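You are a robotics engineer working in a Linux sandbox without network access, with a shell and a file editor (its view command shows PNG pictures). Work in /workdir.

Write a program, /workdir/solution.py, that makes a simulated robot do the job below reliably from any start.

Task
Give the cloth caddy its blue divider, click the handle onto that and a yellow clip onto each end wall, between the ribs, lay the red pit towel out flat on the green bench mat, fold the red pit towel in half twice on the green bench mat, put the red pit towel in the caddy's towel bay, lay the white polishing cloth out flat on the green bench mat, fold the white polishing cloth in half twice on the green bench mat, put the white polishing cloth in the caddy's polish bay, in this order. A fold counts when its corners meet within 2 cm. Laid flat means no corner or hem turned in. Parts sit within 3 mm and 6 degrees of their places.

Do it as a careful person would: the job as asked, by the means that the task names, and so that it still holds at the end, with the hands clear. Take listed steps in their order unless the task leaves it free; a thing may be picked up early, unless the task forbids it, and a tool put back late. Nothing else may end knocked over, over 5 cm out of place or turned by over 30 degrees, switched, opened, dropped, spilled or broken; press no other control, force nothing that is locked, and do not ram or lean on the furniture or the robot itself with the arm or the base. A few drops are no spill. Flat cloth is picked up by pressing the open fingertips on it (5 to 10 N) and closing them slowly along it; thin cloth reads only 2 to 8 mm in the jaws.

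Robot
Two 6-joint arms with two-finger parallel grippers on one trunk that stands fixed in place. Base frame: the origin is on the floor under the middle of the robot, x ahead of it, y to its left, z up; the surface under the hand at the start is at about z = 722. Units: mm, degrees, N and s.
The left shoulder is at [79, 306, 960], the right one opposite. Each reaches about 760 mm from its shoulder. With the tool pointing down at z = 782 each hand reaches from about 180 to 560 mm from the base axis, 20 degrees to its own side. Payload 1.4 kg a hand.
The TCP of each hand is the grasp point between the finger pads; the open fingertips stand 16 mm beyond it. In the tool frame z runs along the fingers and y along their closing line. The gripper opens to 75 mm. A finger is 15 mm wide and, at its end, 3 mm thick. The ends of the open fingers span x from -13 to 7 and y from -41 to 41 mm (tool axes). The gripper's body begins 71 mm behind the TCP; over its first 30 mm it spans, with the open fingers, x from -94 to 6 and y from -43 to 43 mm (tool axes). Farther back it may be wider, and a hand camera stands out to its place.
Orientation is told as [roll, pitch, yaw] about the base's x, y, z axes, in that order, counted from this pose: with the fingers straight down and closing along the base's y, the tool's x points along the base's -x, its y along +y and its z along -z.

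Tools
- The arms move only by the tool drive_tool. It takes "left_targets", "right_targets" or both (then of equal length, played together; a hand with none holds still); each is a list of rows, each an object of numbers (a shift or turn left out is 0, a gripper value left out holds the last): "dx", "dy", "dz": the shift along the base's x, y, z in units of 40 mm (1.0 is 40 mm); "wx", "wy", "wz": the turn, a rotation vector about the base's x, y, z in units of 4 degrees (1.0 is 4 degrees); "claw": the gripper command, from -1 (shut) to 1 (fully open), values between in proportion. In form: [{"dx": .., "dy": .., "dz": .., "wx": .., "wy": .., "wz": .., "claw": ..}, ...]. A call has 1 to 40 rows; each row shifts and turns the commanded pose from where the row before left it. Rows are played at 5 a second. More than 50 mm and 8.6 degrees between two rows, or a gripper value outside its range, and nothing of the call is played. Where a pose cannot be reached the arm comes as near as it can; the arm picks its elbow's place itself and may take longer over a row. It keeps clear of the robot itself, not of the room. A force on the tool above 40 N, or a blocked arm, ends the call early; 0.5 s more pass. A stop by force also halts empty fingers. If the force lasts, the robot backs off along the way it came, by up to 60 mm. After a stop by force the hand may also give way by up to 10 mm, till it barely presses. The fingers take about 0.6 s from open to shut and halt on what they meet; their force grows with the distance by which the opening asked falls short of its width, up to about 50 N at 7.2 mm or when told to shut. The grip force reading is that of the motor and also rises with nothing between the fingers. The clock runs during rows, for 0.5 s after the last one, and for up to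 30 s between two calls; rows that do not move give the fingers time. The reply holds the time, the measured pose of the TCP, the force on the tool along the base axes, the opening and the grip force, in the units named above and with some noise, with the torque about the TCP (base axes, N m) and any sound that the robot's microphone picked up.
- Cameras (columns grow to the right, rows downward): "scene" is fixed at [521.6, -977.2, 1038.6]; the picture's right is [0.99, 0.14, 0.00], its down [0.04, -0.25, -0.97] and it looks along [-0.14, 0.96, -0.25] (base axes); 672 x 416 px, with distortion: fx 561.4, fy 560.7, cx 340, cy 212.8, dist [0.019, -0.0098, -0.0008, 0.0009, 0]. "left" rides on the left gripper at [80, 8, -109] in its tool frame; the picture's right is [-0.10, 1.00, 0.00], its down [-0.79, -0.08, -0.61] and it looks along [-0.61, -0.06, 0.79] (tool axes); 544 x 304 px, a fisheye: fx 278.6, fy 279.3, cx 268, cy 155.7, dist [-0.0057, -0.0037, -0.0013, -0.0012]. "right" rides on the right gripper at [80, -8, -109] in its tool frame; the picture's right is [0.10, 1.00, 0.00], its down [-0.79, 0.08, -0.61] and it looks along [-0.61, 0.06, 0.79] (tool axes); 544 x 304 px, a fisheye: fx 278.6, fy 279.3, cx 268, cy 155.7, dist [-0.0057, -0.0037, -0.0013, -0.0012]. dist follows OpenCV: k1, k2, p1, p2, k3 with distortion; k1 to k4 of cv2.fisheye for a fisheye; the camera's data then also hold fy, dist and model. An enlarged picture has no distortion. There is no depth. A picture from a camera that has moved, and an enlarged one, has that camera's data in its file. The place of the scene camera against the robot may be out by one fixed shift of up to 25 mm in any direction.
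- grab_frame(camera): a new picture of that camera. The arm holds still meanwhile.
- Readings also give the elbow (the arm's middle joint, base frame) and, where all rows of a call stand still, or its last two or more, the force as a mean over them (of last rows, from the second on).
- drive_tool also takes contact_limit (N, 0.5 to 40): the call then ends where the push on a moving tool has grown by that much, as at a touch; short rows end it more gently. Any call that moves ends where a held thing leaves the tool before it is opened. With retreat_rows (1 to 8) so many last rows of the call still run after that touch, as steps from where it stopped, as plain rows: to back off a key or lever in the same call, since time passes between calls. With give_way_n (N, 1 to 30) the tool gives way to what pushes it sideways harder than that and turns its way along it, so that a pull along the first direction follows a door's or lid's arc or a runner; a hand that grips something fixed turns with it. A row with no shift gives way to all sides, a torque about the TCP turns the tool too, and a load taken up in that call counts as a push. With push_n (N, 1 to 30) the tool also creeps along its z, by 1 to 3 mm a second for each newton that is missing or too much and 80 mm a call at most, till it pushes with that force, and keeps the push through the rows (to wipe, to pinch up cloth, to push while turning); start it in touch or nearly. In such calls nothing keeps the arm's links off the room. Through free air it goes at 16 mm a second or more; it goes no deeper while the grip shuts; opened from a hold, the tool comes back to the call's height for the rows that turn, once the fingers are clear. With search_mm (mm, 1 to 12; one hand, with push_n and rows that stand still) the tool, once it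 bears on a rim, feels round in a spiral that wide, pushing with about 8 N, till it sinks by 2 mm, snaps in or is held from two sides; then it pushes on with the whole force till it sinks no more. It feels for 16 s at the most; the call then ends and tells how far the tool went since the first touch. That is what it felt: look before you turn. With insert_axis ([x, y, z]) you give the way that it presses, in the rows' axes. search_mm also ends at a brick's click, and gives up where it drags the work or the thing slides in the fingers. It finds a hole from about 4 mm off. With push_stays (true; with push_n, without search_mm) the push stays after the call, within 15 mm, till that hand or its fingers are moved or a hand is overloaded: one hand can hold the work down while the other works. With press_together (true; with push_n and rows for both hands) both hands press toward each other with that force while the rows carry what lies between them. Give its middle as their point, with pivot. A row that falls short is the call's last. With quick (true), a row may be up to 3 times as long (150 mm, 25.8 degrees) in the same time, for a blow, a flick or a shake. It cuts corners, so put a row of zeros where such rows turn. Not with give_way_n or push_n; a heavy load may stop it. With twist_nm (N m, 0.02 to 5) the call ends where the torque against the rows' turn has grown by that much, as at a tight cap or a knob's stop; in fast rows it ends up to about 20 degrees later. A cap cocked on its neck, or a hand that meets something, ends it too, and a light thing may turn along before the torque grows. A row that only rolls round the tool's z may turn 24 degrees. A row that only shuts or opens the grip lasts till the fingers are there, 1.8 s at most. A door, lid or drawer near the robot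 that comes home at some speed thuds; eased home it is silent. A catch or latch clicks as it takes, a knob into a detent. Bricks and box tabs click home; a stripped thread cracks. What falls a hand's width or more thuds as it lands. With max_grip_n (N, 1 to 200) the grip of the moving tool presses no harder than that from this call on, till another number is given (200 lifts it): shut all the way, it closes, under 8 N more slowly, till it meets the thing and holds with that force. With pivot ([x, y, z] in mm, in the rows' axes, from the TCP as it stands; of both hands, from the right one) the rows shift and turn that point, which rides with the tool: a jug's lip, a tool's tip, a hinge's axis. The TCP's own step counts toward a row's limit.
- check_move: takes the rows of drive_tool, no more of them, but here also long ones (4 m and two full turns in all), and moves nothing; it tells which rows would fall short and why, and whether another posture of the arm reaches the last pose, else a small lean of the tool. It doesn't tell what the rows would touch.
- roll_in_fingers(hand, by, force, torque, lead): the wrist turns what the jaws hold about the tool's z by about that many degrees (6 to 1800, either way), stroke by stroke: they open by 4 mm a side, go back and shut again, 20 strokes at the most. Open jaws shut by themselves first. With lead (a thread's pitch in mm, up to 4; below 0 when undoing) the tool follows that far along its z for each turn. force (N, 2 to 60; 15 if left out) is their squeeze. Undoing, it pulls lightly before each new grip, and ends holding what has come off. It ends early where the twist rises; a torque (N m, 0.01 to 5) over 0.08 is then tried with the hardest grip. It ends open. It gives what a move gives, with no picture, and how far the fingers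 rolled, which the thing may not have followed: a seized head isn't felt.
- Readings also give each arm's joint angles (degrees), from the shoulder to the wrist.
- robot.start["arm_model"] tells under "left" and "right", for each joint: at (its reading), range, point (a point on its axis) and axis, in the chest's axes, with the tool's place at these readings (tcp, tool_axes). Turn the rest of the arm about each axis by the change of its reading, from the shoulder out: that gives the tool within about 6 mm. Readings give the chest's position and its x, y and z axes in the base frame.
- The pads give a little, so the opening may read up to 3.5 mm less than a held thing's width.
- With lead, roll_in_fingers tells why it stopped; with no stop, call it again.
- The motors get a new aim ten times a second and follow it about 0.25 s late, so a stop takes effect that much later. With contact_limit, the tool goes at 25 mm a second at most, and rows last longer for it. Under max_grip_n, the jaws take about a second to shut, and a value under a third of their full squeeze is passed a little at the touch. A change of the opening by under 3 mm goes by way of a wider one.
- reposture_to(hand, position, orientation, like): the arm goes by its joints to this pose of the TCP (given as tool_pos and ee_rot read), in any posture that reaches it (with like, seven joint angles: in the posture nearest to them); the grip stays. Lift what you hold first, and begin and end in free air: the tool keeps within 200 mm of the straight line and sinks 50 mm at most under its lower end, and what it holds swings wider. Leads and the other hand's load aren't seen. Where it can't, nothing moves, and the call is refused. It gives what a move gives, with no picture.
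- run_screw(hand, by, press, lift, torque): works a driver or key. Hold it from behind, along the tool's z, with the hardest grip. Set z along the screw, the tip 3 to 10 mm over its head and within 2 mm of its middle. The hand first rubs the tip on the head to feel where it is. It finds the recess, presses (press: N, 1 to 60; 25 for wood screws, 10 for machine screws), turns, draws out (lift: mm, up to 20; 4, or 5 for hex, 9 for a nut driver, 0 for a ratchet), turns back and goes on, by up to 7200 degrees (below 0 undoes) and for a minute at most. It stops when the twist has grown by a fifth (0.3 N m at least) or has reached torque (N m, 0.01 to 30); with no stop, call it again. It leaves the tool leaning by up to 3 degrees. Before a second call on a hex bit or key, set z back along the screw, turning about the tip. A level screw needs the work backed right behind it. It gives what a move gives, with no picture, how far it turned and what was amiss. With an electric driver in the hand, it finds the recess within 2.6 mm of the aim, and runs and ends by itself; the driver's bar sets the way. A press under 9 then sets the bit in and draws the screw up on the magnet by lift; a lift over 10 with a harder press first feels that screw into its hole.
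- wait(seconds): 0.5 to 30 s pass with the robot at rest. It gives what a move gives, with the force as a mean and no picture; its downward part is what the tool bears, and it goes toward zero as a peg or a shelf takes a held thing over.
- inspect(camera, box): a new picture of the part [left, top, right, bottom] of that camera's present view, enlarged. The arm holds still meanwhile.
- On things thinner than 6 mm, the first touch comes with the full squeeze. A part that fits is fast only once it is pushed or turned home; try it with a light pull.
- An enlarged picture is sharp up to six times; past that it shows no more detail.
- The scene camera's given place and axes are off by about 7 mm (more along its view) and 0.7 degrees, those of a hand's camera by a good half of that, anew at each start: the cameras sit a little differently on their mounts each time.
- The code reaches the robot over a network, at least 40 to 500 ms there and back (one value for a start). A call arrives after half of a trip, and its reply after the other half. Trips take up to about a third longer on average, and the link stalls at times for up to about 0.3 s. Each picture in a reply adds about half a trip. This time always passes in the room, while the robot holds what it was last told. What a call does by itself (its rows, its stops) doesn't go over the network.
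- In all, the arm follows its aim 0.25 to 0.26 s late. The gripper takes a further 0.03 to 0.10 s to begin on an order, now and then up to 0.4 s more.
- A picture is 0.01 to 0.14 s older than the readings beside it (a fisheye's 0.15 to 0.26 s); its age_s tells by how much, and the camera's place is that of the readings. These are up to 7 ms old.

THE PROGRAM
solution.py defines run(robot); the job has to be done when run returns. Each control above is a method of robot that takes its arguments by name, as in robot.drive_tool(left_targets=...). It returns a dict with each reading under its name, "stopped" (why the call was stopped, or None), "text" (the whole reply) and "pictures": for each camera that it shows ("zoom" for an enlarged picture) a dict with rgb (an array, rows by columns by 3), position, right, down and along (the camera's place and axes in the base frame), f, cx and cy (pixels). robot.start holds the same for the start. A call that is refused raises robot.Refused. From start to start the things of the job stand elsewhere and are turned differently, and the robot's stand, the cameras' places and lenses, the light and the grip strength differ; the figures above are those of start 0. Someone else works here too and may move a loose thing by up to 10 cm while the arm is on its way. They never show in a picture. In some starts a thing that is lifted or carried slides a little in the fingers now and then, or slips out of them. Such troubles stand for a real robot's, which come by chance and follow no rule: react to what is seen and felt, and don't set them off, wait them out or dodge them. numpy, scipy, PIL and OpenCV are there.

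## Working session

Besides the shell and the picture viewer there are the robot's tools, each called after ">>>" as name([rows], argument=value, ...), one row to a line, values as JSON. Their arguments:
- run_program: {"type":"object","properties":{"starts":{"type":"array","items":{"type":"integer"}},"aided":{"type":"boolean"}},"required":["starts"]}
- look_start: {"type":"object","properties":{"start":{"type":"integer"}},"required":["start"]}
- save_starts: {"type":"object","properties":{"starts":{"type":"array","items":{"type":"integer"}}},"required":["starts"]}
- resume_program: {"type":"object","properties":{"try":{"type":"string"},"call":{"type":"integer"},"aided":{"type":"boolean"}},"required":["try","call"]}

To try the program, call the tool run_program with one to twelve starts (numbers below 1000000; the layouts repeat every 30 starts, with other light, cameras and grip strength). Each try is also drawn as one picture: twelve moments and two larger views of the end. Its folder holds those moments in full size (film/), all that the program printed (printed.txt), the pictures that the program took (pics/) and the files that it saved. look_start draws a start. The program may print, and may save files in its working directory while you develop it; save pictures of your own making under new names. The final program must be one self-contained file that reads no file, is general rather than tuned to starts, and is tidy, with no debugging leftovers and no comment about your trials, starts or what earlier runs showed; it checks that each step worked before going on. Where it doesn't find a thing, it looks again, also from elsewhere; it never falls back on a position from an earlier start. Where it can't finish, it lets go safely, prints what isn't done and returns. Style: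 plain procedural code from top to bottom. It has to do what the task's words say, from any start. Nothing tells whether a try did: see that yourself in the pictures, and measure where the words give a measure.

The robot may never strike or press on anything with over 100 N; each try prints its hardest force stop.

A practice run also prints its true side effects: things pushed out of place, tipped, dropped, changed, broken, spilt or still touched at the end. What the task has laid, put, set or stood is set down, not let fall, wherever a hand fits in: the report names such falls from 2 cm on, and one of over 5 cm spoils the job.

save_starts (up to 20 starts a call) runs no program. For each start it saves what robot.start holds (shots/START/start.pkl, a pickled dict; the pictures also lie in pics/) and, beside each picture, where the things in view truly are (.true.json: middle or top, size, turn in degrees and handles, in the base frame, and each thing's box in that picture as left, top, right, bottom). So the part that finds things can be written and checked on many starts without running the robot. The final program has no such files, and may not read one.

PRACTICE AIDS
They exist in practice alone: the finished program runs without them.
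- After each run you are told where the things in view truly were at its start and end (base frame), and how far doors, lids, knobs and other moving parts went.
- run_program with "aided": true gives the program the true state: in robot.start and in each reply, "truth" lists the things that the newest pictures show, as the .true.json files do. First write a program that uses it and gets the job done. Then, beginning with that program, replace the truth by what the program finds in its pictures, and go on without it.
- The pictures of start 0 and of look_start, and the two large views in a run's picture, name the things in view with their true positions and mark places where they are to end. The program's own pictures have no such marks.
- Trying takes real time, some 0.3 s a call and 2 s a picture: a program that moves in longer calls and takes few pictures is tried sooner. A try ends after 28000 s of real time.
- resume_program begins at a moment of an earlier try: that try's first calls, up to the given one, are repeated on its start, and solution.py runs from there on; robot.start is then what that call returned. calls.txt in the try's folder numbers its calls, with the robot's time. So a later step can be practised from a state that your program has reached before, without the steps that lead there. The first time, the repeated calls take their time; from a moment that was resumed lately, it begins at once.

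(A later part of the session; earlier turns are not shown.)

```bash
cd /workdir; cat src/c_parts.py; cat src/e8.py
```

```text
# ---------------------------------------------------------------- finding the parts

SIZE = {'divider': np.array([171.0, 4.0, 62.0]), 'handle': np.array([82.0, 20.0, 20.0]), 'clip': np.array([36.0, 11.0, 18.0])}
COLOUR = {'divider': 'blue', 'handle': 'black', 'clip': 'yellow'}
PLATE, TAB = np.array([171.0, 4.0, 40.0]), np.array([70.0, 4.0, 22.0])
BAY = {'polish': -89.0, 'towel': 89.0}


def part_edges(name):
    """A part's edges, drawn in a little for their rounding."""
    if name != 'divider':
        return box_edges(SIZE[name] - 0.55, np.zeros(3), 2.5, 2)
    plate, tab = box_edges(PLATE - 0.55, -11 * UP, 2, 3), box_edges(TAB - 0.55, 20 * UP, 2, 2)
    free = np.abs(plate[:, 0, 0]) > np.where(plate[:, 0, 2] > 0, 40, 66)
    return np.vstack([plate[free], tab[tab[:, 0, 2] > 12]])


def fit_part(views, name, pose, spread, span, axes=np.eye(3), pivot=None, colour=None):
    """Fits a part's pose to its outline. Spread: how far it may shift along and turn about the given axes.

    Gives the pose and the share of the outline in view that fits."""
    edges, images = part_edges(name), [tint(view, colour or COLOUR[name]) for view in views]
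    basis = np.kron(np.eye(2), axes) * spread
    pivot = pose[0] if pivot is None else pivot
    state, fitted, share = np.zeros(7), pose, 0.0  # the seventh: by how much the whole outline looks wider
    for width, scale in narrowing(span):
        matches, outline_count = [], 0
        for view, image in zip(views, images):
            placed = placed_edges(fitted, edges)
            facing = ((view['camera'][0] - placed[:, :1]) * placed[:, 1:]).sum(2) > 0
            outline = (facing[:, 0] != facing[:, 1]) & np.isfinite(sample(image, project(view, placed[:, :1]))[:, 0])
            found, pixels, normals = find_edges(view, image, placed, width)
            matches.append((view, edges[found & outline, 0], pixels[found & outline], normals[found & outline]))
            outline_count += outline.sum()
        for _ in range(3):
            normal, pull, fitting = np.eye(7), state.copy(), 0
            for view, points, pixels, normals in matches:
                residual, gradient = misfit(view, place(fitted, points), pixels, normals)
                jacobian = np.c_[by_motion(place(fitted, points), gradient, pivot) @ basis, 0.15 * length(gradient)]
                residual += jacobian[:, 6] * state[6]
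                weighted = jacobian.T * weights(residual, 2 * scale) * 4
                normal, pull = normal + weighted @ jacobian, pull + weighted @ residual
                fitting += (np.abs(residual) < 2).sum()
            state -= np.linalg.solve(normal, pull)
            motion = basis @ state[:6]
            fitted = pivot + motion[:3] + turn(motion[3:]) @ (pose[0] - pivot), turn(motion[3:]) @ pose[1]
            share = fitting / max(outline_count, 20)
    note_part(views, name, fitted, share)
    return fitted, share


def part_evidence(view, name, grid):
    """How much each point of a grid looks like a part, from -1 to 1."""
    pixels = project(view, grid)
    if name != 'handle':
        return np.sign(sample(tint(view, COLOUR[name]), pixels))
    light = sample(np.where(view['hidden'], np.nan, view['rgb'].mean(2)), pixels)
    around = cv2.morphologyEx(np.nan_to_num(light), cv2.MORPH_CLOSE, np.ones((35, 35)))
    evidence = np.clip((0.65 - light / (np.minimum(around, np.percentile(np.nan_to_num(light), 80)) + 1)) * 6, -1, 1)
    floor = local(frame('caddy'), sight_crossing(view, grid, FLOOR))
    on_label = (np.abs(np.abs(floor[..., 0] - 20) - 89) < LABEL[0] / 2 + 1) & (np.abs(floor[..., 1]) < LABEL[1] / 2 + 1)
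    on_wall = over_caddy(view, grid, RIM, 0) != over_caddy(view, grid, FLOOR, -8)
    evidence[on_label | on_wall] = np.minimum(evidence[on_label | on_wall], 0.3)
    evidence[(sample(tint(view, 'grey'), pixels) < -0.1) | (sample(tint(view, 'not green'), pixels) < -0.1)] = -1
    return evidence


def spot_part(views, name, centre, radius, known):
    """Looks for an upright part around a point on the surface that it stands on. Gives its pose, or None."""
    size = SIZE[name]
    grid = ground(centre + size[2] / 2 * UP, radius, 1.5 if radius < 120 else 3)
    layers = []
    for view in views:
        layers.append(np.nan_to_num(part_evidence(view, name, grid)))
        for other, other_size in known:
            layers[-1][sample(np.float32(cover(view, place(other, box_corners(other_size + 1)))), project(view, grid)) > 0.5] = -0.3
    pose, score = find_rectangle((np.mean(layers, 0) + np.max(layers, 0)) / 2, grid, size + [0, 16 * (name == 'divider'), 0], 8)
    note('spot', name, score)
    if score < 0.38:
        return None
    pose, share = fit_part(views, name, pose, np.array([8, 8, 0.5, 0.05, 0.05, 8]), 20 if name == 'divider' else 7)
    return pose if share > 0.45 else None


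def find_parts(hand, name):
    """Finds the loose parts of one kind. Gives their poses, and the boxes of all loose parts seen near them."""
    polish, towel = (place(frame('caddy'), [BAY[bay], 0, FLOOR]) for bay in ('polish', 'towel'))
    mat = at_height(frame('mat')[0], MAT_TOP)
    places = [(polish, 90, (0, 60)), (polish, 90, (-60, 30)), (mat + [0, 90, 0], 170, (0,)), (towel, 90, (0, 40)), (polish, 200, (0, 60))]
    if name == 'divider':
        places = [(at_height(mat, FLOOR) + [x, y, 0], 200, (0,)) for x, y in ((160, 50), (160, -100), (0, 0), (160, 220))]
    for centre, radius, spins in places:
        views = []
        for spin in spins:
            travel(hand, sight_pose(hand, centre, 170 + 0.7 * radius, spin, 30 * (name == 'divider'), 0.15 + 0.005 * abs(spin)), 75)
            views.append(look(hand))
            caddy_in_place(views[-1])
        views = [blanked(view, fitted_parts()) for view in views]
        boxes = []
        for kind in ('divider',) if name == 'divider' else ('clip', 'clip', 'handle')[:2 + (name == 'handle')]:
            pose = spot_part(views, kind, centre, radius, boxes + fitted_parts())
            boxes += [(pose, SIZE[kind])] if pose else []
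        if any(size is SIZE[name] for _, size in boxes):
            return [pose for pose, size in boxes if size is SIZE[name]], boxes
    raise RuntimeError(f'no loose {name} was found standing upright')


# ---------------------------------------------------------------- choosing a grip

def grips(name):
    """The ways to hold a part: a cost, the tool's pose in the part's frame, and the width between the jaws."""
    if name == 'divider':
        options = [(abs(tilt - 36) / 10, [0, 0, 22], 90, tilt, [1, 0, 8], TAB[0]) for tilt in range(24, 52, 3)]
    else:
        options = [(abs(tilt) / 10 + abs(shift) / 5, [shift, 0, 4], 0, tilt, [1, 0, 8], SIZE[name][1])
                   for tilt in range(-16, 33, 8) for shift in np.arange(-2, 3) * SIZE[name][0] / 8]
    if name == 'clip':
        options += [(2 + abs(tilt) / 10 + depth / 8, [0, 0, 9], 90, tilt, [2.5, 0, TIP[2] - depth], SIZE[name][0])
                    for tilt in [*range(-24, 32, 8), *range(32, 56, 2)] for depth in ((6, 11, 16) if tilt > 40 else (6,))]
    for cost, point, heading, tilt, pad, width in options:
        rotation = aim(UP, heading, tilt)[1]
        yield cost, (point - rotation @ pad, rotation), width


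def hand_points(hand, gap):
    body = np.array([[x, y, -71] for x in np.linspace(-94, 6, 11) for y in np.linspace(-43, 43, 9)])
    camera = place(S['mount'][hand], box_corners([24] * 3, [0, 0, -15]))
    stalk = camera.mean(0) + [[-x, 0, 4] for x in range(0, 90, 6)]
    return np.vstack([finger_points(gap, -1), finger_points(gap, 1), body, camera, (camera[::2] + camera[1::2]) / 2, stalk])


def caddy_walls():
    boxes = [(centre, size) for side in (-1, 1) for centre, size in
             (([0, 90 * side], [368, 8]), ([180 * side, 0], [8, 188]), ([0, 80 * side], [12, 12]))]
    return [(compose(frame('caddy'), (np.r_[centre, TABLE], np.eye(3))), np.r_[size, 2 * (RIM - TABLE)]) for centre, size in boxes]


def clearance(points, boxes):
    room = points[:, 2].min() - TABLE + 2
    for pose, size in boxes:
        beyond = np.abs(local(pose, points)) - size / 2
        room = min(room, (length(np.maximum(beyond, 0)) + np.minimum(beyond.max(1), 0)).min())
    return room


def awkwardness(hand, pose, points, boxes):
    """A cost that grows as a pose nears the limits of the arm or brings the hand close to something."""
    spare = min(reserve(hand, pose), reserve(hand, raised(pose, 35)) + 5)
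    if spare < -5:
        return np.inf
    room = clearance(place(pose, points), boxes)
    if room >= 0 and pose[0][0] < 380:
        room = min(room, *(trunk_room(balls_at(hand, raised(pose, height))) for height in (0, 45)))
    return np.inf if room < 0 else max(0, 16 - spare) ** 2 / 50 + max(0, 9 - room) ** 2 / 5


def either_way(pose):
    return [pose, (pose[0], pose[1] @ yaw(180))]


def choose_carry(hand, name, source, target, loose, seat):
    """The best way for a hand to take a part from one pose to another."""
    best, shapes = {'cost': np.inf}, {}
    around = caddy_walls() + fitted_parts() + [box for box in loose if box[0] is not source]
    for cost, grip, width in grips(name):
        gap = min(75, width + 15)
        if gap not in shapes:
            shapes[gap] = hand_points(hand, gap)
        body = shapes[gap] if grip[1][2, 2] < -0.8 or name == 'divider' else np.vstack([shapes[gap], np.linspace(TIP, S['mount'][hand][0], 20)[2:]])
        carry = {'hand': hand, 'name': name, 'size': SIZE[name], 'grip': grip, 'width': width, 'gap': gap, 'cost': cost}
        for key, pose, boxes in (('target', target, fitted_parts() if seat else around), ('source', source, around)):
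            if carry['cost'] < best['cost']:
                costs = [awkwardness(hand, compose(way, grip), body, boxes) for way in either_way(pose)]
                carry.update({key: either_way(pose)[np.argmin(costs)], 'cost': carry['cost'] + min(costs)})
        if carry['cost'] < best['cost']:
            best = carry
    return best


def choose_carries(hand, name, sources, seat, loose, direct=True):
    """The carries that bring one of the parts to its seat: one, or two with a change of grip on the mat."""
    options = [(0 if direct else np.inf, [choose_carry(hand, name, source, seat, loose, True)]) for source in sources]
    if name != 'divider' and min(extra + carries[0]['cost'] for extra, carries in options) > 12:
        spots = [(at_height(frame('mat')[0], MAT_TOP + SIZE[name][2] / 2) + [x, y, 0], yaw(angle))
                 for x in (-90, -20, 50, 110) for y in (120, 60, 0) for angle in range(0, 180, 20)]
        onward = [choose_carry(hand, name, spot, seat, loose, True) for spot in spots if all(length(spot[0] - box[0][0]) > 65 for box in loose)]
        options += [(2 + 3 * (helper != hand), [choose_carry(helper, name, source, last['source'], loose, False), last])
                    for last in sorted(onward, key=lambda carry: carry['cost'])[:24] if last['cost'] < np.inf
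                    for helper in SIDE for source in sources]
    costs = [extra + sum(carry['cost'] for carry in carries) for extra, carries in options]
    if min(costs) == np.inf:
        raise RuntimeError(f'the {name} stands where it cannot be gripped')
    note_carries(options[np.argmin(costs)][1])
    return options[np.argmin(costs)][1]


# ---------------------------------------------------------------- fitting the parts

ENTRY = {'divider': 40.0, 'handle': 10.0, 'clip': 14.0}  # how far above its seat a part first meets the caddy or the divider
SEARCH = [(0, 0), (0, 0), (-1.8, -1), (1.8, 1), (0, 0), (-1.8, 1.8), (1.8, -1.8), (-3.3, -1.5), (3.3, 1.5), (0, -2.5), (0, 2.5)]


def seat_of(name, end=0):
    height = {'divider': FLOOR + 31, 'handle': FLOOR + 62, 'clip': RIM - 5}[name]
    return compose(frame('caddy'), (np.array([177.5 * end, 0, height]), yaw(90)))


def as_felt(view, pose):
    """Corrects a pose found in a view by what the arm's model is off by there."""
    return compose(true_pose(view['hand'], view['read'], errors_of(view['hand'])), compose(invert(view['tool']), pose))


def holds(carry):
    return -4.5 < opening(carry['hand']) - carry['width'] < 1.5


def let_go(hand, gap):
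    """Opens the hand where it stands and draws it back."""
    relax(hand)
    plan(hand, claw=opening(hand), rows=1)
    plan(hand, claw=gap, rows=2)
    pause(hand, 2)
    back = raised((place(goal(hand), [0, 0, -10]), goal(hand)[1]), 5)
    plan(hand, back, step=8)
    plan(hand, raised(back, 30), step=15)
    if not play():
        plan(hand, raised(back, 30), gap, step=12)
        play()
    S['held'].pop(hand, None)
    loosen('caddy', 2)


def pick(carry):
    """Grips a part and lifts it. Tells whether the hand has it."""
    hand, name = carry['hand'], carry['name']
    depth = SIZE[name][2] / 2 - place(carry['grip'], [7, 0, TIP[2]])[2]
    change_to(hand)
    travel(hand, raised(compose(carry['source'], carry['grip']), depth + 26), carry['gap'])
    for glance in range(4):
        view = look(hand)
        locate(view)
        source, share = fit_part([blanked(view, fitted_parts())], name, carry['source'], np.array([1.5, 1.5, 0.3, 0.1, 0.1, 3]), 12)
        if share < (0.25 if name == 'handle' else 0.4):
            if not glance:
                return False
            break
        pose = as_felt(view, compose(source, carry['grip']))
        if not glance:
            hover(hand, raised(pose, depth), 9)
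        if line_up(hand, raised(pose, depth), tolerance=1.0 if name == 'divider' else 1.7) and glance:
            break
    note_truth('before grip', name, compose(invert(frame('caddy')), source), tips(hand) - place(pose, TIP))
    dip(hand, max(2, tips(hand)[2] - place(pose, TIP)[2] - depth + 2), 2)
    plan(hand, pose, step=5)
    for _ in range(2):
        if not play() or tool(hand)[0][2] - pose[0][2] < 2.2:
            break
        dip(hand, min(7, tool(hand)[0][2] - pose[0][2]), 2)
    arrived = play() and tool(hand)[0][2] - pose[0][2] < min(4.5, depth - 2)
    note('at grip', tips(hand) - place(pose, TIP), S['reply'][hand + '_wrist_force'])
    if arrived:
        plan(hand, claw=carry['width'] - 3, rows=4)
        plan(hand, claw=0, rows=1)
        pause(hand, 1)
        play()
    note('closed', opening(hand))
    if not arrived or not holds(carry):
        let_go(hand, carry['gap'])
        return False
    S['held'][hand] = carry
    carry['grip'] = carry['picked'] = place(carry['grip'], local(pose, tool(hand)[0]) * [1, 0, 1]), carry['grip'][1]
    plan(hand, raised(pose, 20), step=6)
    plan(hand, raised(pose, 90 if name == 'divider' else 55), step=20)
    play()
    return still_holds(carry)


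def still_holds(carry):
    if not holds(carry):
        S['held'].pop(carry['hand'], None)
    return holds(carry)


def lower(hand, pose, force=0.0):
    """Goes down to a pose in short stages for as long as the hand follows. Gives the height that is left."""
    left = tool(hand)[0][2] - pose[0][2]
    for _ in range(8):
        before = left
        plan(hand, raised(pose, max(-1, left - 10)), rows=4, push=-force * UP)
        play()
        left = tool(hand)[0][2] - pose[0][2]
        note('lower', force, tool(hand)[0] - pose[0], S['reply'][hand + '_wrist_force'])
        if left < 1.5 or before - left < 3:
            break
    return left


def measure_hold(carry, view, colour=None):
    """Finds how the part sits in the fingers: as it was picked up, or else slid from where it last showed."""
    for grip, spread in ((carry['picked'], [1.2, 0.7, 0.8, 1, 2, 1]), (carry['grip'], [4, 1, 4, 1.5, 10, 1.5])):
        pose, share = fit_part([view], carry['name'], compose(view['tool'], invert(grip)), np.array(spread), 32,
                               view['tool'][1], place(view['tool'], [0, 0, 8]), colour)
        if share > 0.42:
            carry['grip'] = compose(invert(pose), view['tool'])
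            return


def set_down(carry):
    hand = carry['hand']
    travel(hand, raised(compose(carry['target'], carry['grip']), 20))
    measure_hold(carry, look(hand, FINGERS), 'not green' if carry['name'] == 'handle' else None)
    plan(hand, raised(compose(carry['target'], carry['grip']), -1), step=4)
    play()
    let_go(hand, carry['gap'])


def engaged(carry, pose):
    """Whether the held part has entered its seat, rather than resting on it or passing beside it."""
    off = local(compose(pose, invert(carry['grip'])), compose(tool(carry['hand']), invert(carry['grip']))[0])
    return off[2] < ENTRY[carry['name']] - 4 and abs(off[1]) < 4.5


def line_up_over(carry, seat):
    """Lines the held part up over a seat by sight. Gives the tool's pose for the seat, or None if the caddy had moved away."""
    hand, entry = carry['hand'], ENTRY[carry['name']]
    for glance in range(5):
        view = look(hand, WIDE)
        if not caddy_in_place(view):
            return None
        pose = as_felt(view, compose(compose(frame('caddy'), seat), carry['grip']))
        if not glance:
            hover(hand, raised(pose, entry), 7)
        if line_up(hand, raised(pose, entry), local(carry['grip'], -carry['size'][2] / 2 * UP)) and glance:
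            break
    return pose


def feel_in(hand, force):
    """Lets the robot feel round for the opening that the held part rests beside."""
    S['reply'] = S['robot'].drive_tool(**{hand + '_targets': [{'claw': -1.0}] * 3}, push_n=force, search_mm=5, insert_axis=[0, 0, -1])
    S['snaps'] += 'heard: snap' in S['reply']['text'] or 'heard: click' in S['reply']['text']
    forget_command(hand)


def insert(carry):
    """Puts the held part into its seat and lets go of it. Tells whether it got that far."""
    hand, name, entry = carry['hand'], carry['name'], ENTRY[carry['name']]
    seat, snaps = compose(invert(frame('caddy')), carry['target']), S['snaps']
    for index, offset in enumerate(SEARCH):
        if name == 'handle' and index % 4 == 0:  # it is too glossy to be measured against the caddy
            travel(hand, sight_pose(hand, place(frame('mat'), [-50, 60, MAT_TOP]), 200, slant=0.5))
            measure_hold(carry, look(hand, FINGERS), 'not green')
        travel(hand, raised(compose(compose(frame('caddy'), seat), carry['grip']), entry + 16), height=CLEAR + 25 * (name == 'divider'))
        if name != 'handle':
            measure_hold(carry, look(hand, AHEAD if name == 'divider' else FINGERS))
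        pose = line_up_over(carry, shifted(seat, np.r_[offset, 0] + V.get('feel', 0) * (name != 'divider') * yaw(RNG.uniform(0, 360))[0]))
        if not still_holds(carry):
            return False
        if not pose:
            continue
        note_truth('above', name, seat, tips(hand) - place(pose, TIP) + np.r_[offset, 0])
        dip(hand, tool(hand)[0][2] - pose[0][2] - entry + 6, 4)
        play()
        note_truth('dipped', name, seat, tips(hand) - place(pose, TIP) + np.r_[offset, 0])
        left = lower(hand, pose)
        if not engaged(carry, pose) and V.get('feel'):
            feel_in(hand, 9)
            left = tool(hand)[0][2] - pose[0][2]
            note_truth('searched', name, seat, tips(hand) - place(pose, TIP))
        for force in (5,) if name == 'divider' else (7, 13):
            if engaged(carry, pose) and S['snaps'] == snaps:
                left = lower(hand, pose, force)
                note_truth('pushed', name, seat, tips(hand) - place(pose, TIP))
        if S['snaps'] > snaps or engaged(carry, pose) and left < 12:
            let_go(hand, carry['gap'])
            note_truth('released', name, seat, 0)
            return True
        relax(hand)
        plan(hand, raised(tool(hand), entry + 14 - left), step=8)
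        play()
        loosen('caddy', 2)
    raise RuntimeError(f'the {name} does not go into its place')


def press_home(hand, name, part, force):
    """Presses on a part's top with the shut fingers."""
    top = part[0] + SIZE[name][2] / 2 * UP
    poses = [aim(top, heading, tilt) for tilt in range(0, 58, 3) for heading in outward(hand, top) + np.array([0, -15, 15, 30])]
    shape = hand_points(hand, 0)
    pose = min(poses, key=lambda pose: awkwardness(hand, pose, shape, fitted_parts() if name == 'clip' else []) + 10 * pose[1][2, 2])
    touch = np.array([np.interp(-pose[1][2, 0], [0, 0.2], [1, 6]), 0, TIP[2]])
    pose = top - pose[1] @ touch, pose[1]
    travel(hand, raised(pose, 20), 0)
    hover(hand, pose, 8)
    line_up(hand, pose, touch, 1.2)
    dip(hand, tool(hand)[0][2] - pose[0][2] + 2, 3)
    plan(hand, rows=4, push=-force * UP)
    play()
    note('press', tool(hand)[0] - pose[0], S['reply'][hand + '_wrist_force'])
    plan(hand, rows=2, push=np.zeros(3))
    plan(hand, raised(pose, 40), step=15)
    play()
    loosen('caddy', 2)


def inspect_seat(name, end):
    """Looks at a part's seat from two sides. Gives the part's pose there, or None if it doesn't show."""
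    views = []
    change_to('left')
    for spin in (-60, 20):
        travel('left', sight_pose('left', seat_of(name, end)[0], 200, spin, 10), 75)
        views.append(look('left'))
        caddy_in_place(views[-1])
    fits = [fit_part(views, name, raised(seat_of(name, end), lift), np.array([1.5, 1.5, 5, 2, 2, 1]), 7) for lift in (0, 6)]
    pose, share = max(fits, key=lambda fit: fit[1])
    return pose if share > 0.35 else None


def made_fast(name, end, snaps):
    """Makes sure that an inserted part is home: by its snap, or else by sight and by pressing on it."""
    for force in (10, 16, 22, 0):
        if S['snaps'] > snaps:
            return True
        pose = inspect_seat(name, end)
        if not pose:
            return False
        home = length(pose[0] - seat_of(name, end)[0]) < 2.5 and pose[1][2, 2] > np.cos(np.radians(1.5 if name == 'divider' else 5))
        if home and (name == 'divider' or not force):
            return True
        if force:
            press_home('left', name, pose, force)
            note_truth('pressed', name, compose(invert(frame('caddy')), seat_of(name, end)), 0)
    return length(pose[0] - seat_of(name, end)[0]) < 4


def clear_way():
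    """Moves the loose parts that the divider would land on to the mat."""
    for _ in range(6):
        change_to('left')
        _, loose = find_parts('left', 'handle')
        spans = [local(frame('caddy'), place(pose, box_corners(size)))[:, 0] for pose, size in loose]
        blocking = [box for box, span in zip(loose, spans) if span.min() < 11 and span.max() > -11]
        if not blocking:
            return
        name = 'clip' if blocking[0][1] is SIZE['clip'] else 'handle'
        carry = choose_carries('left', name, [blocking[0][0]], seat_of(name, name == 'clip'), loose, False)[0]
        if pick(carry):
            set_down(carry)
    raise RuntimeError("a loose part stays in the divider's way")


def mount(hand, name, end=0):
    """Finds a loose part and fits it to the caddy."""
    for _ in range(5):
        change_to(hand)
        sources, loose = find_parts(hand, name)
        carries = choose_carries(hand, name, sources, seat_of(name, end), loose)
        if len(carries) == 2:
            if not pick(carries[0]):
                continue
            set_down(carries[0])
        snaps = S['snaps']
        if pick(carries[-1]) and insert(carries[-1]) and made_fast(name, end, snaps):
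            seat = compose(invert(frame('caddy')), seat_of(name, end))
            S['fitted'] += [(raised(seat, -11), PLATE), (raised(seat, 20), TAB)] if name == 'divider' else [(seat, SIZE[name])]
            return
    raise RuntimeError(f'the {name} could not be picked up and fitted')


LIMIT=2100
PLAN={32:('A',),47:('A',),59:('A',),40:('A',),
      33:('W',dict(stow='two',span4=40),dict(stow='corner',span4=70,fold2='drape')),
      36:('W',dict(stow='corner',span4=46),dict(stow='centre',span4=74,fold2='over')),
      55:('W',dict(stow='closed',span4=40),dict(stow='corner',span4=60,fold2='over')),
      84:('W',dict(stow='two',span4=46),dict(stow='closed',span4=60,fold2='drape')),
      35:('R',dict(stow='corner',span4=56),dict(stow='corner',span4=74,fold2='over')),
      34:('R',dict(stow='two',span4=36),dict(stow='centre',span4=74,fold2='drape')),
      48:('R',dict(stow='closed',span4=46),dict(stow='corner',span4=66,fold2='drape')),
      41:('W',dict(stow='corner',span4=40),dict(stow='centre',span4=64,fold2='over'))}
def resync(hand):
    if S.pop('felt',0):
        a=reading(hand);log('command off',a[0]-S['command'][hand][0],inverse(hand,a)-inverse(hand,S['command'][hand]),S['lead'][hand])
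        try:
            S['reply']=S['robot'].reposture_to(hand=hand,position=(np.array(S['reply'][hand+'_tool_pos'])+[0,0,20]).tolist(),orientation=list(S['reply'][hand+'_ee_rot']))
            forget_command(hand);S['command'][hand]=raised(a,20);log('reposture',reading(hand)[0]-a[0])
        except S['robot'].Refused as e: log('refused',e)
_feel,_travel=feel_in,travel
def feel_in(hand,force): _feel(hand,force);S['felt']=hand
def travel(hand,*a,**k):
    if S.get('felt'): resync(S['felt'])
    _travel(hand,*a,**k)
def assemble():
    V['feel']=2.5 if START in(32,47) else .01
    clear_way();change_to('right');calibrate_on('right', 'caddy', [(190, -20, 40)], False)
    for h,n,e in(('right','divider',0),('left','handle',0),('left','clip',-1),('left','clip',1)):
        log('=====',n,e,S['reply']['time_s']);mount(h,n,e)
def draw(n,shape):
    red=S['cloth'] is TOWEL
    V.update(span=RNG.choice([30,38]) if shape['open']>.7 else 36,margin=RNG.choice([6,11]) if shape['open']>.7 else 7,release=RNG.choice(['plain','iron','iron']),back=RNG.choice([0,10]),shut=RNG.choice([0,0,2 if red else .8]) if shape['open']>.7 else 0)
    log('--- op',n,S['reply']['time_s'],*[V[k] for k in('span','margin','release','back','shut')])
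def do(cloth,v):
    V.update(v,tries=8,draw=draw,force4=9,span2=12 if cloth is POLISHER else 20);S['cloth']=cloth
    try: shape=lay_flat(cloth,on_mat(70,-250));log('FLAT')
    except RuntimeError as e:
        log(e);shape=see_cloth(cloth,work_spot())
        if shape['open']<.85: return
    V.update(shut=0,release='iron',back=0)
    log('===== fold',S['reply']['time_s'],str(v))
    over=v.get('fold2')=='over';way=frame('mat')[1]@yaw(180 if over else 155)[:,0];mid=on_mat(np.clip(390-frame('mat')[0][0],-42,0),8 if over else 15)
    for i in range(2):
        fold(cloth,shape,1,EAST,mid,way);shape=see_cloth(cloth,mid,2)
        if shape['open']<.75: break
    log('===== fold2',S['reply']['time_s'])
    for i in range(2):
        if over: fold_over(cloth,shape,NORTH);loose=NORTH+EAST;m2=mid+65*NORTH
        else: w2=yaw(196)[:,0];m2=mid+[0,10,0];fold(cloth,shape,2,yaw(-90)@way,m2,w2);loose=yaw(-29)[:,0]
        shape=see_cloth(cloth,m2,4)
        if shape['open']<.42: break
    note_scene();log('===== stow',S['reply']['time_s'],V['stow'])
    stow(cloth,shape,loose);plan_together({h:pivoted(raised(goal(h),40*(goal(h)[0][2]<850)),arm_base(h),9*SIDE[h]*UP) for h in SIDE});park('right');play()
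    travel('left',sight_pose('left',place(frame('caddy'),[BAY[cloth['bay']],0,FLOOR]),260),75);stagger();look('left');note_cloth(cloth,'stowed')
    return True
def main(robot):
    begin(robot);survey();p=PLAN[START]
    S['holder']=((on_mat(190,75,30),np.eye(3)),np.array([30.,180,64]))
    if p[0]=='A':
        assemble();S['holder']=((on_mat(190,75,6),np.eye(3)),np.array([44.,134,16]))
        if time.time()-T0<900: do(*[(TOWEL,dict(stow='corner',span4=72,fold2='over')),(POLISHER,dict(stow='two',span4=40))][START%2])
        return
    S['fitted']=[((np.array([0,0,746.]),yaw(90)),PLATE),((np.array([0,0,777.]),yaw(90)),TAB),((np.array([0,0,788.]),yaw(90)),SIZE['handle'])]
    jobs=[(POLISHER,p[1]),(TOWEL,p[2])][::1 if p[0]=='W' else -1]
    if do(*jobs[0]) and time.time()-T0<1150: do(*jobs[1])
```

```bash
cd /workdir; for s in 32 47 59 40; do echo "== $s"; cut -c1-230 runs/012_start$s/log.txt | head -70; done | head -200
```

```text
== 32
5 fingertips [-10.6  15.8  -7.5  16.4] 1.55
7 locate {'mat': 0.96} [ 7.0 -1.5 -0.1  0.0  0.0  0.0]
9 locate {'mat': 0.97} [ 0.3 -1.3  0.4  0.0  0.0  0.0]
11 locate {'mat': 0.98} [ 1.4 -0.2  1.7  0.0  0.0  0.0]
13 locate {'mat': 0.98} [-0.6  0.8  0.3  0.0  0.0  0.0]
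16 fingertips [ 8.6 12.1 23.9  8.4] 5.53
18 locate {'mat': 0.98} [0.6 0.2 0.2 0.0 0.0 0.0]
20 locate {'caddy': 0.86} [-0.6  0.6  0.1  4.2  2.2 -0.7]
22 locate {'caddy': 0.82} [-0.0 -0.4 -0.1  0.2  0.2  0.1]
24 locate {'caddy': 0.87} [ 0.1 -0.2 -0.1  0.3 -0.2 -0.1]
26 locate {'caddy': 0.77} [-0.1 -0.2  0.2  0.0 -0.5  0.3]
29 locate {'caddy': 0.88, 'mat': 1.0} [-0.3  0.1 -0.0 -0.6  0.4  0.1]
31 locate {'caddy': 0.79, 'mat': 1.0} [ 0.0  0.1  0.0 -0.1  0.0  0.0]
31 spot clip 0.69
31 fit clip 0.94 err [-0.5  0.3  0.1] 0.3 tilt 0 0.0
31 spot clip 0.69
31 fit clip 0.99 err [-0.4 -0.1  0.1] -0.16 tilt 0 0.0
31 spot handle 0.64
31 fit handle 0.48 err [ 0.2  0.0 -0.3] -0.44 tilt 0 0.0
34 locate {'caddy': 0.78} [ 0.1 -0.2  0.1 -0.0  0.1  0.0]
34 ===== divider 0 55.2
37 locate {'caddy': 0.99, 'mat': 0.95} [-0.3 -0.0 -0.0 -0.1 -0.3 -0.0]
37 spot divider 0.55
37 fit divider 1.0 err [ 0.4 -0.9  0.0] 0.11 tilt 0 0.0
37 carry right divider cost 0.02 w 70.0 tilt 36.0 [ 0.0  2.3 13.8] [458.9  91.9 757.0]
40 locate {'caddy': 0.94, 'mat': 1.0} [0.3 0.1 0.0 0.2 0.1 0.0]
40 fit divider 1.0 err [ 0.6 -0.5 -0.1] 0.1 tilt 0 0.03
41 line [-2.6  1.3]
42 line [-1.9  0.3]
43 line [-0.1  0.2]
44 locate {'caddy': 1.0, 'mat': 1.0} [0.2 0.1 0.0 0.2 0.1 0.0]
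44 fit divider 1.0 err [ 0.8 -0.3 -0.4] 0.11 tilt 0 0.02
44 line [-0.4 -0.2]
44 before grip divider felt [ 2.5  0.8 29.7] true [-0.8  0.3  0.4] 0.0 0
46 at grip [0.9 0.1 0.2] [0.6, -0.3, 1.8]
47 closed 68.8
50 fit divider 0.91 err [-0.2 -1.3  1.0] 0.44 tilt 1 1.48
51 locate {'caddy': 0.66, 'mat': 1.0} [ 0.0  0.1 -0.0  0.1 -0.0  0.1]
51 locate {'caddy': 0.65, 'mat': 1.0} [-0.0  0.0 -0.0  0.0 -0.0  0.2]
52 line [-4.0 11.1]
53 line [-2.4  2.7]
54 line [-1.3  0.5]
55 line [ 0.4 -0.3]
56 locate {'caddy': 0.78, 'mat': 1.0} [-0.0  0.0  0.0 -0.1 -0.5  0.0]
56 line [1.0 0.4]
56 above divider felt [ 0.4  3.7 48.2] true [ 0.4  5.2 47.0] -1.0 3
57 dipped divider felt [-0.8  1.8 40.7] true [-0.6  3.2 41.0] -1.0 3
58 lower 0.0 [-0.4  2.2 41.0] [0.9, 1.3, 2.8]
59 TEXT assemble>mount>insert>feel_in>feel_in ['the right tool went since the first touch: [15.2, 12.4, -20.7]', 'stopped in row 3 (right hand): it sank and bears again, or is held from two sides; the commanded pose is now the mea
59 searched divider felt [18.9 17.9 21.5] true [20.4 22.2 22.0] 0.0 23
60 command off [ -5.5  -6.3 -26.1] [ 0.0  2.0  1.4 -1.0  0.1  0.2] [-0.1 -1.1 -0.9  0.8 -0.2 -0.2]
61 reposture [-4.4 -4.4 -2.8]
63 fit divider 0.91 err [ 0.5 -1.0  0.2] -0.22 tilt 0 0.65
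64 locate {'caddy': 0.71, 'mat': 1.0} [-0.0 -0.0  0.0  0.0 -0.9 -0.1]
65 line [-5.0  2.1]
66 line [-2.8  1.0]
67 line [-2.4 -0.7]
68 line [ 0.9 -0.8]
69 line [-0.8 -1.3]
70 line [-1.3 -0.3]
71 line [-1.9  0.9]
73 locate {'caddy': 0.66, 'mat': 1.0} [-0.1 -0.0  0.0  0.4  0.3 -0.1]
73 locate {'caddy': 0.8, 'mat': 1.0} [-0.0 -0.0  0.0 -4.0  0.3 -0.3]
73 line [ 2.3 -3.2]
74 line [ 3.0 -1.1]
75 line [ 2.7 -1.3]
76 line [ 2.3 -1.1]
77 line [ 2.4 -1.1]
78 line [ 1.7 -0.7]
79 line [ 1.5 -0.7]
== 47
5 fingertips [-11.2  20.0 -14.4  21.1] 3.21
7 locate {'mat': 0.99} [-6.7 -9.6 -2.1  0.0  0.0  0.0]
9 locate {'mat': 0.99} [-0.2  0.3 -0.6  0.0  0.0  0.0]
11 locate {'mat': 1.0} [ 0.3 -0.2  0.2  0.0  0.0  0.0]
13 locate {'mat': 0.99} [-0.3  0.9 -0.4  0.0  0.0  0.0]
16 fingertips [ 3.1 36.7 -8.0 35.5] 8.56
18 locate {'mat': 1.0} [ 1.9 -3.1 -0.4  0.0  0.0  0.0]
20 locate {'caddy': 0.97} [ 0.2 -0.0 -0.0 -0.7  2.3  2.3]
22 locate {'caddy': 0.97} [-0.1  0.4  0.2 -0.6 -2.0  0.1]
24 locate {'caddy': 0.98} [-0.2 -0.3 -0.0 -0.2  0.4  0.3]
26 locate {'caddy': 0.87} [-0.0  0.1  0.2  0.1 -0.2  0.2]
29 locate {'caddy': 0.97, 'mat': 0.96} [-0.1 -0.8 -0.1  1.0  0.3  0.1]
31 locate {'caddy': 0.92, 'mat': 1.0} [ 0.0  0.2  0.0 -0.2  0.4  0.0]
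31 spot clip 0.76
31 fit clip 0.84 err [0.7 0.1 0.0] -2.66 tilt 0 0.0
31 spot clip 0.75
31 fit clip 0.68 err [ 1.1 -0.6  0.0] 2.01 tilt 0 0.0
31 spot handle 0.67
31 fit handle 0.46 err [ 1.6 -0.4 -0.2] -4.09 tilt 0 0.0
34 locate {'caddy': 0.92} [-0.1 -0.2 -0.0  0.1  0.1 -0.1]
34 ===== divider 0 53.5
37 locate {'caddy': 0.99, 'mat': 0.98} [-0.3  0.0 -0.0 -0.0 -0.3 -0.1]
37 spot divider 0.56
37 fit divider 1.0 err [ 0.4 -0.2  0.1] 0.05 tilt 0 0.0
37 carry right divider cost 1.02 w 70.0 tilt 45.0 [ 0.0  3.5 14.2] [509.5  91.0 757.0]
40 locate {'caddy': 0.53, 'mat': 0.24} [0.0 0.0 0.0 0.0 0.0 0.0]
40 fit divider 1.0 err [ 5.8 -1.6  1.2] -0.24 tilt 0 0.04
41 line [-0.7 -0.6]
42 locate {'caddy': 1.0, 'mat': 0.97} [ 0.3  0.2 -0.0  0.3  0.1 -0.0]
42 fit divider 0.99 err [ 1.0 -1.4 -0.4] 0.03 tilt 0 0.03
42 line [ 2.8 -0.5]
43 line [2.6 0.7]
44 line [ 0.0 -0.1]
45 locate {'caddy': 1.0, 'mat': 0.97} [ 0.0  0.0 -0.0  0.0  0.0 -0.0]
45 fit divider 0.99 err [ 0.9 -1.6 -0.2] 0.02 tilt 0 0.07
45 line [ 1.1 -1.2]
45 before grip divider felt [ 3.7  0.3 30.4] true [-0.9  1.6  0.2] 0.0 0
46 at grip [-11.0  -4.0  -1.8] [0.2, -0.8, 2.3]
47 closed 69.0
50 fit divider 0.94 err [0.7 1.0 1.6] 0.34 tilt 1 1.13
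51 locate {'caddy': 0.84, 'mat': 1.0} [ 0.0  0.2 -0.1  1.0  0.6 -0.1]
52 line [-1.8  7.3]
53 line [-2.4  3.4]
54 line [-1.6  0.2]
55 line [-0.9 -1.1]
56 line [ 0.5 -0.7]
57 locate {'caddy': 0.64, 'mat': 1.0} [-0.0  0.0 -0.0 -0.2 -0.5 -0.0]
57 locate {'caddy': 0.64, 'mat': 1.0} [-0.0  0.1 -0.0 -0.1 -1.1 -0.1]
57 line [ 2.8 -0.6]
58 line [-1.0  1.1]
59 line [-2.8  1.3]
60 line [-1.0  0.9]
61 line [-0.9 -0.3]
62 locate {'caddy': 0.83, 'mat': 1.0} [ 0.0  0.0 -0.0  0.3 -0.5 -0.0]
62 line [-0.8  1.1]
62 above divider felt [-0.0  2.7 48.4] true [ 0.3  2.2 48.0] 0.0 1
63 dipped divider felt [-0.1  2.3 39.6] true [ 0.3  1.2 39.0] -1.0 1
64 lower 0.0 [-0.6  1.8 27.9] [1.5, 4.4, 1.0]
65 lower 0.0 [-1.3  1.6 25.3] [-1.5, -0.3, 3.6]
66 lower 5 [-1.8  1.2  5.5] [0.7, -0.2, 2.3]
67 lower 5 [-2.6  0.9 -0.5] [-2.4, -2.8, 7.0]
67 pushed divider felt [-2.5  0.8 -0.4] true [ 0.3 -0.8  0.0] 0.0 0
68 released divider felt 0 true [ 0.3 -0.8  0.0] 0.0 0
71 locate {'caddy': 0.96, 'mat': 0.83} [ 0.1 -0.0 -0.0 -1.5 -0.8 -0.2]
73 locate {'caddy': 0.98, 'mat': 1.0} [-0.1  0.1  0.0 -0.2  0.3  0.2]
73 fit divider 0.79 err [ 0.5  0.3 -0.3] -0.54 tilt 0 0.84
73 fit divider 0.79 err [ 0.5  0.3 -0.2] -0.55 tilt 0 0.88
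73 ===== handle 0 100.8
76 locate {'caddy': 0.96, 'mat': 0.97} [ 0.0 -0.0 -0.0  0.0  0.2 -0.1]
78 locate {'caddy': 0.91, 'mat': 1.0} [ 0.0 -0.0 -0.0 -0.1  0.4  0.0]
== 59
5 fingertips [32.0  0.5 30.2  2.9] 5.32
7 locate {'mat': 0.99} [24.0 11.7  2.0  0.0  0.0  0.0]
9 locate {'mat': 0.99} [ 0.5 -0.2 -0.7  0.0  0.0  0.0]
11 locate {'mat': 1.0} [-0.1 -0.4 -0.3  0.0  0.0  0.0]
13 locate {'mat': 0.99} [ 0.9  0.9 -1.2  0.0  0.0  0.0]
16 fingertips [ -8.5 -16.5  16.3 -20.3] 9.83
18 locate {'mat': 1.0} [0.6 0.3 0.3 0.0 0.0 0.0]
20 locate {'caddy': 0.92} [-0.6  0.6  0.1  4.2 -0.2 -0.2]
22 locate {'caddy': 0.91} [ 0.0 -0.4  0.1 -0.2 -0.9  0.0]
24 locate {'caddy': 0.93} [-0.2  0.0  0.1 -0.4  0.9  0.3]
26 locate {'caddy': 0.88} [-0.1 -0.0 -0.1  0.0  0.3 -0.1]
29 locate {'caddy': 0.9, 'mat': 0.97} [-0.3 -0.2 -0.1  0.3  0.7  0.1]
31 locate {'caddy': 0.93, 'mat': 1.0} [-0.1  0.1 -0.0  0.1  0.8 -0.1]
31 spot clip 0.7
31 fit clip 0.88 err [-0.9 -0.4  0.3] 0.3 tilt 0 0.0
31 spot clip 0.69
31 fit clip 0.94 err [-0.7 -0.5  0.3] 0.29 tilt 0 0.0
31 spot handle 0.72
31 fit handle 0.51 err [ 2.1  0.1 -0.1] -4.05 tilt 0 0.0
34 locate {'caddy': 0.91} [-0.0  0.1 -0.0  0.1 -0.0 -0.0]
34 ===== divider 0 55.4
37 locate {'caddy': 1.0, 'mat': 1.0} [-0.2  0.0 -0.0 -0.0 -0.1 -0.0]
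37 spot divider 0.58
37 fit divider 1.0 err [ 0.5 -0.5 -0.0] 0.11 tilt 0 0.0
37 carry right divider cost 1.36 w 70.0 tilt 48.0 [ 0.0  3.9 14.4] [509.2  46.5 757.0]
40 locate {'caddy': 1.0, 'mat': 1.0} [ 0.5  0.3 -0.0  0.4  0.3 -0.0]
40 fit divider 0.99 err [ 1.1 -0.1 -0.5] 0.17 tilt 0 0.05
41 line [-0.5  4.5]
42 line [0.0 0.7]
43 locate {'caddy': 0.67, 'mat': 1.0} [ 0.0  0.0 -0.0  0.0  0.0 -0.0]
43 fit divider 0.87 err [ 0.5 -2.3 -0.4] 0.35 tilt 0 0.09
43 line [1.8 2.1]
44 line [ 0.8 -0.3]
45 locate {'caddy': 1.0, 'mat': 1.0} [-0.0  0.0 -0.0 -0.0  0.0 -0.0]
45 fit divider 0.99 err [ 1.0 -2.5 -0.3] 0.05 tilt 0 0.14
45 line [0.5 0.0]
45 before grip divider felt [ 3.5  1.2 31.3] true [-1.0  2.5  0.3] 0.0 0
46 at grip [-3.1 -1.9  2.1] [-0.1, 0.1, 1.7]
47 closed 68.9
50 fit divider 0.89 err [ 0.7 -0.5  1.3] -0.51 tilt 2 1.08
51 locate {'caddy': 0.73, 'mat': 1.0} [ 0.1  0.2 -0.0  0.4 -0.1  0.0]
52 line [-3.2  8.5]
53 line [-0.7  2.9]
54 line [1.2 0.2]
55 line [ 0.6 -1.1]
56 line [-1.7 -0.7]
57 line [-1.7  0.2]
58 line [-0.5  0.9]
59 locate {'caddy': 0.7, 'mat': 0.97} [ 0.1  0.1 -0.0  0.3  0.2 -0.0]
59 line [-0.9  0.8]
59 above divider felt [-0.1  2.6 49.4] true [ 0.4  3.3 50.0] 0.0 1
60 dipped divider felt [-0.1  2.1 39.7] true [-0.6  3.3 40.0] 0.0 1
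61 lower 0.0 [ 2.1  4.3 39.4] [-1.5, 0.2, 5.2]
62 TEXT assemble>mount>insert>feel_in>feel_in ['the right tool went since the first touch: [22.0, 14.3, -14.5]', 'stopped in row 3 (right hand): it sank and bears again, or is held from two sides; the commanded pose is now the mea
62 searched divider felt [26.6 22.3 25.7] true [29.4 26.3 27.0] 1.0 17
63 command off [ -6.7  -6.0 -24.1] [ 0.0  1.8  1.1 -0.2  0.0  0.0] [-0.1 -1.1 -0.9  0.8 -0.1 -0.1]
64 reposture [-4.2 -3.9 -3.0]
```

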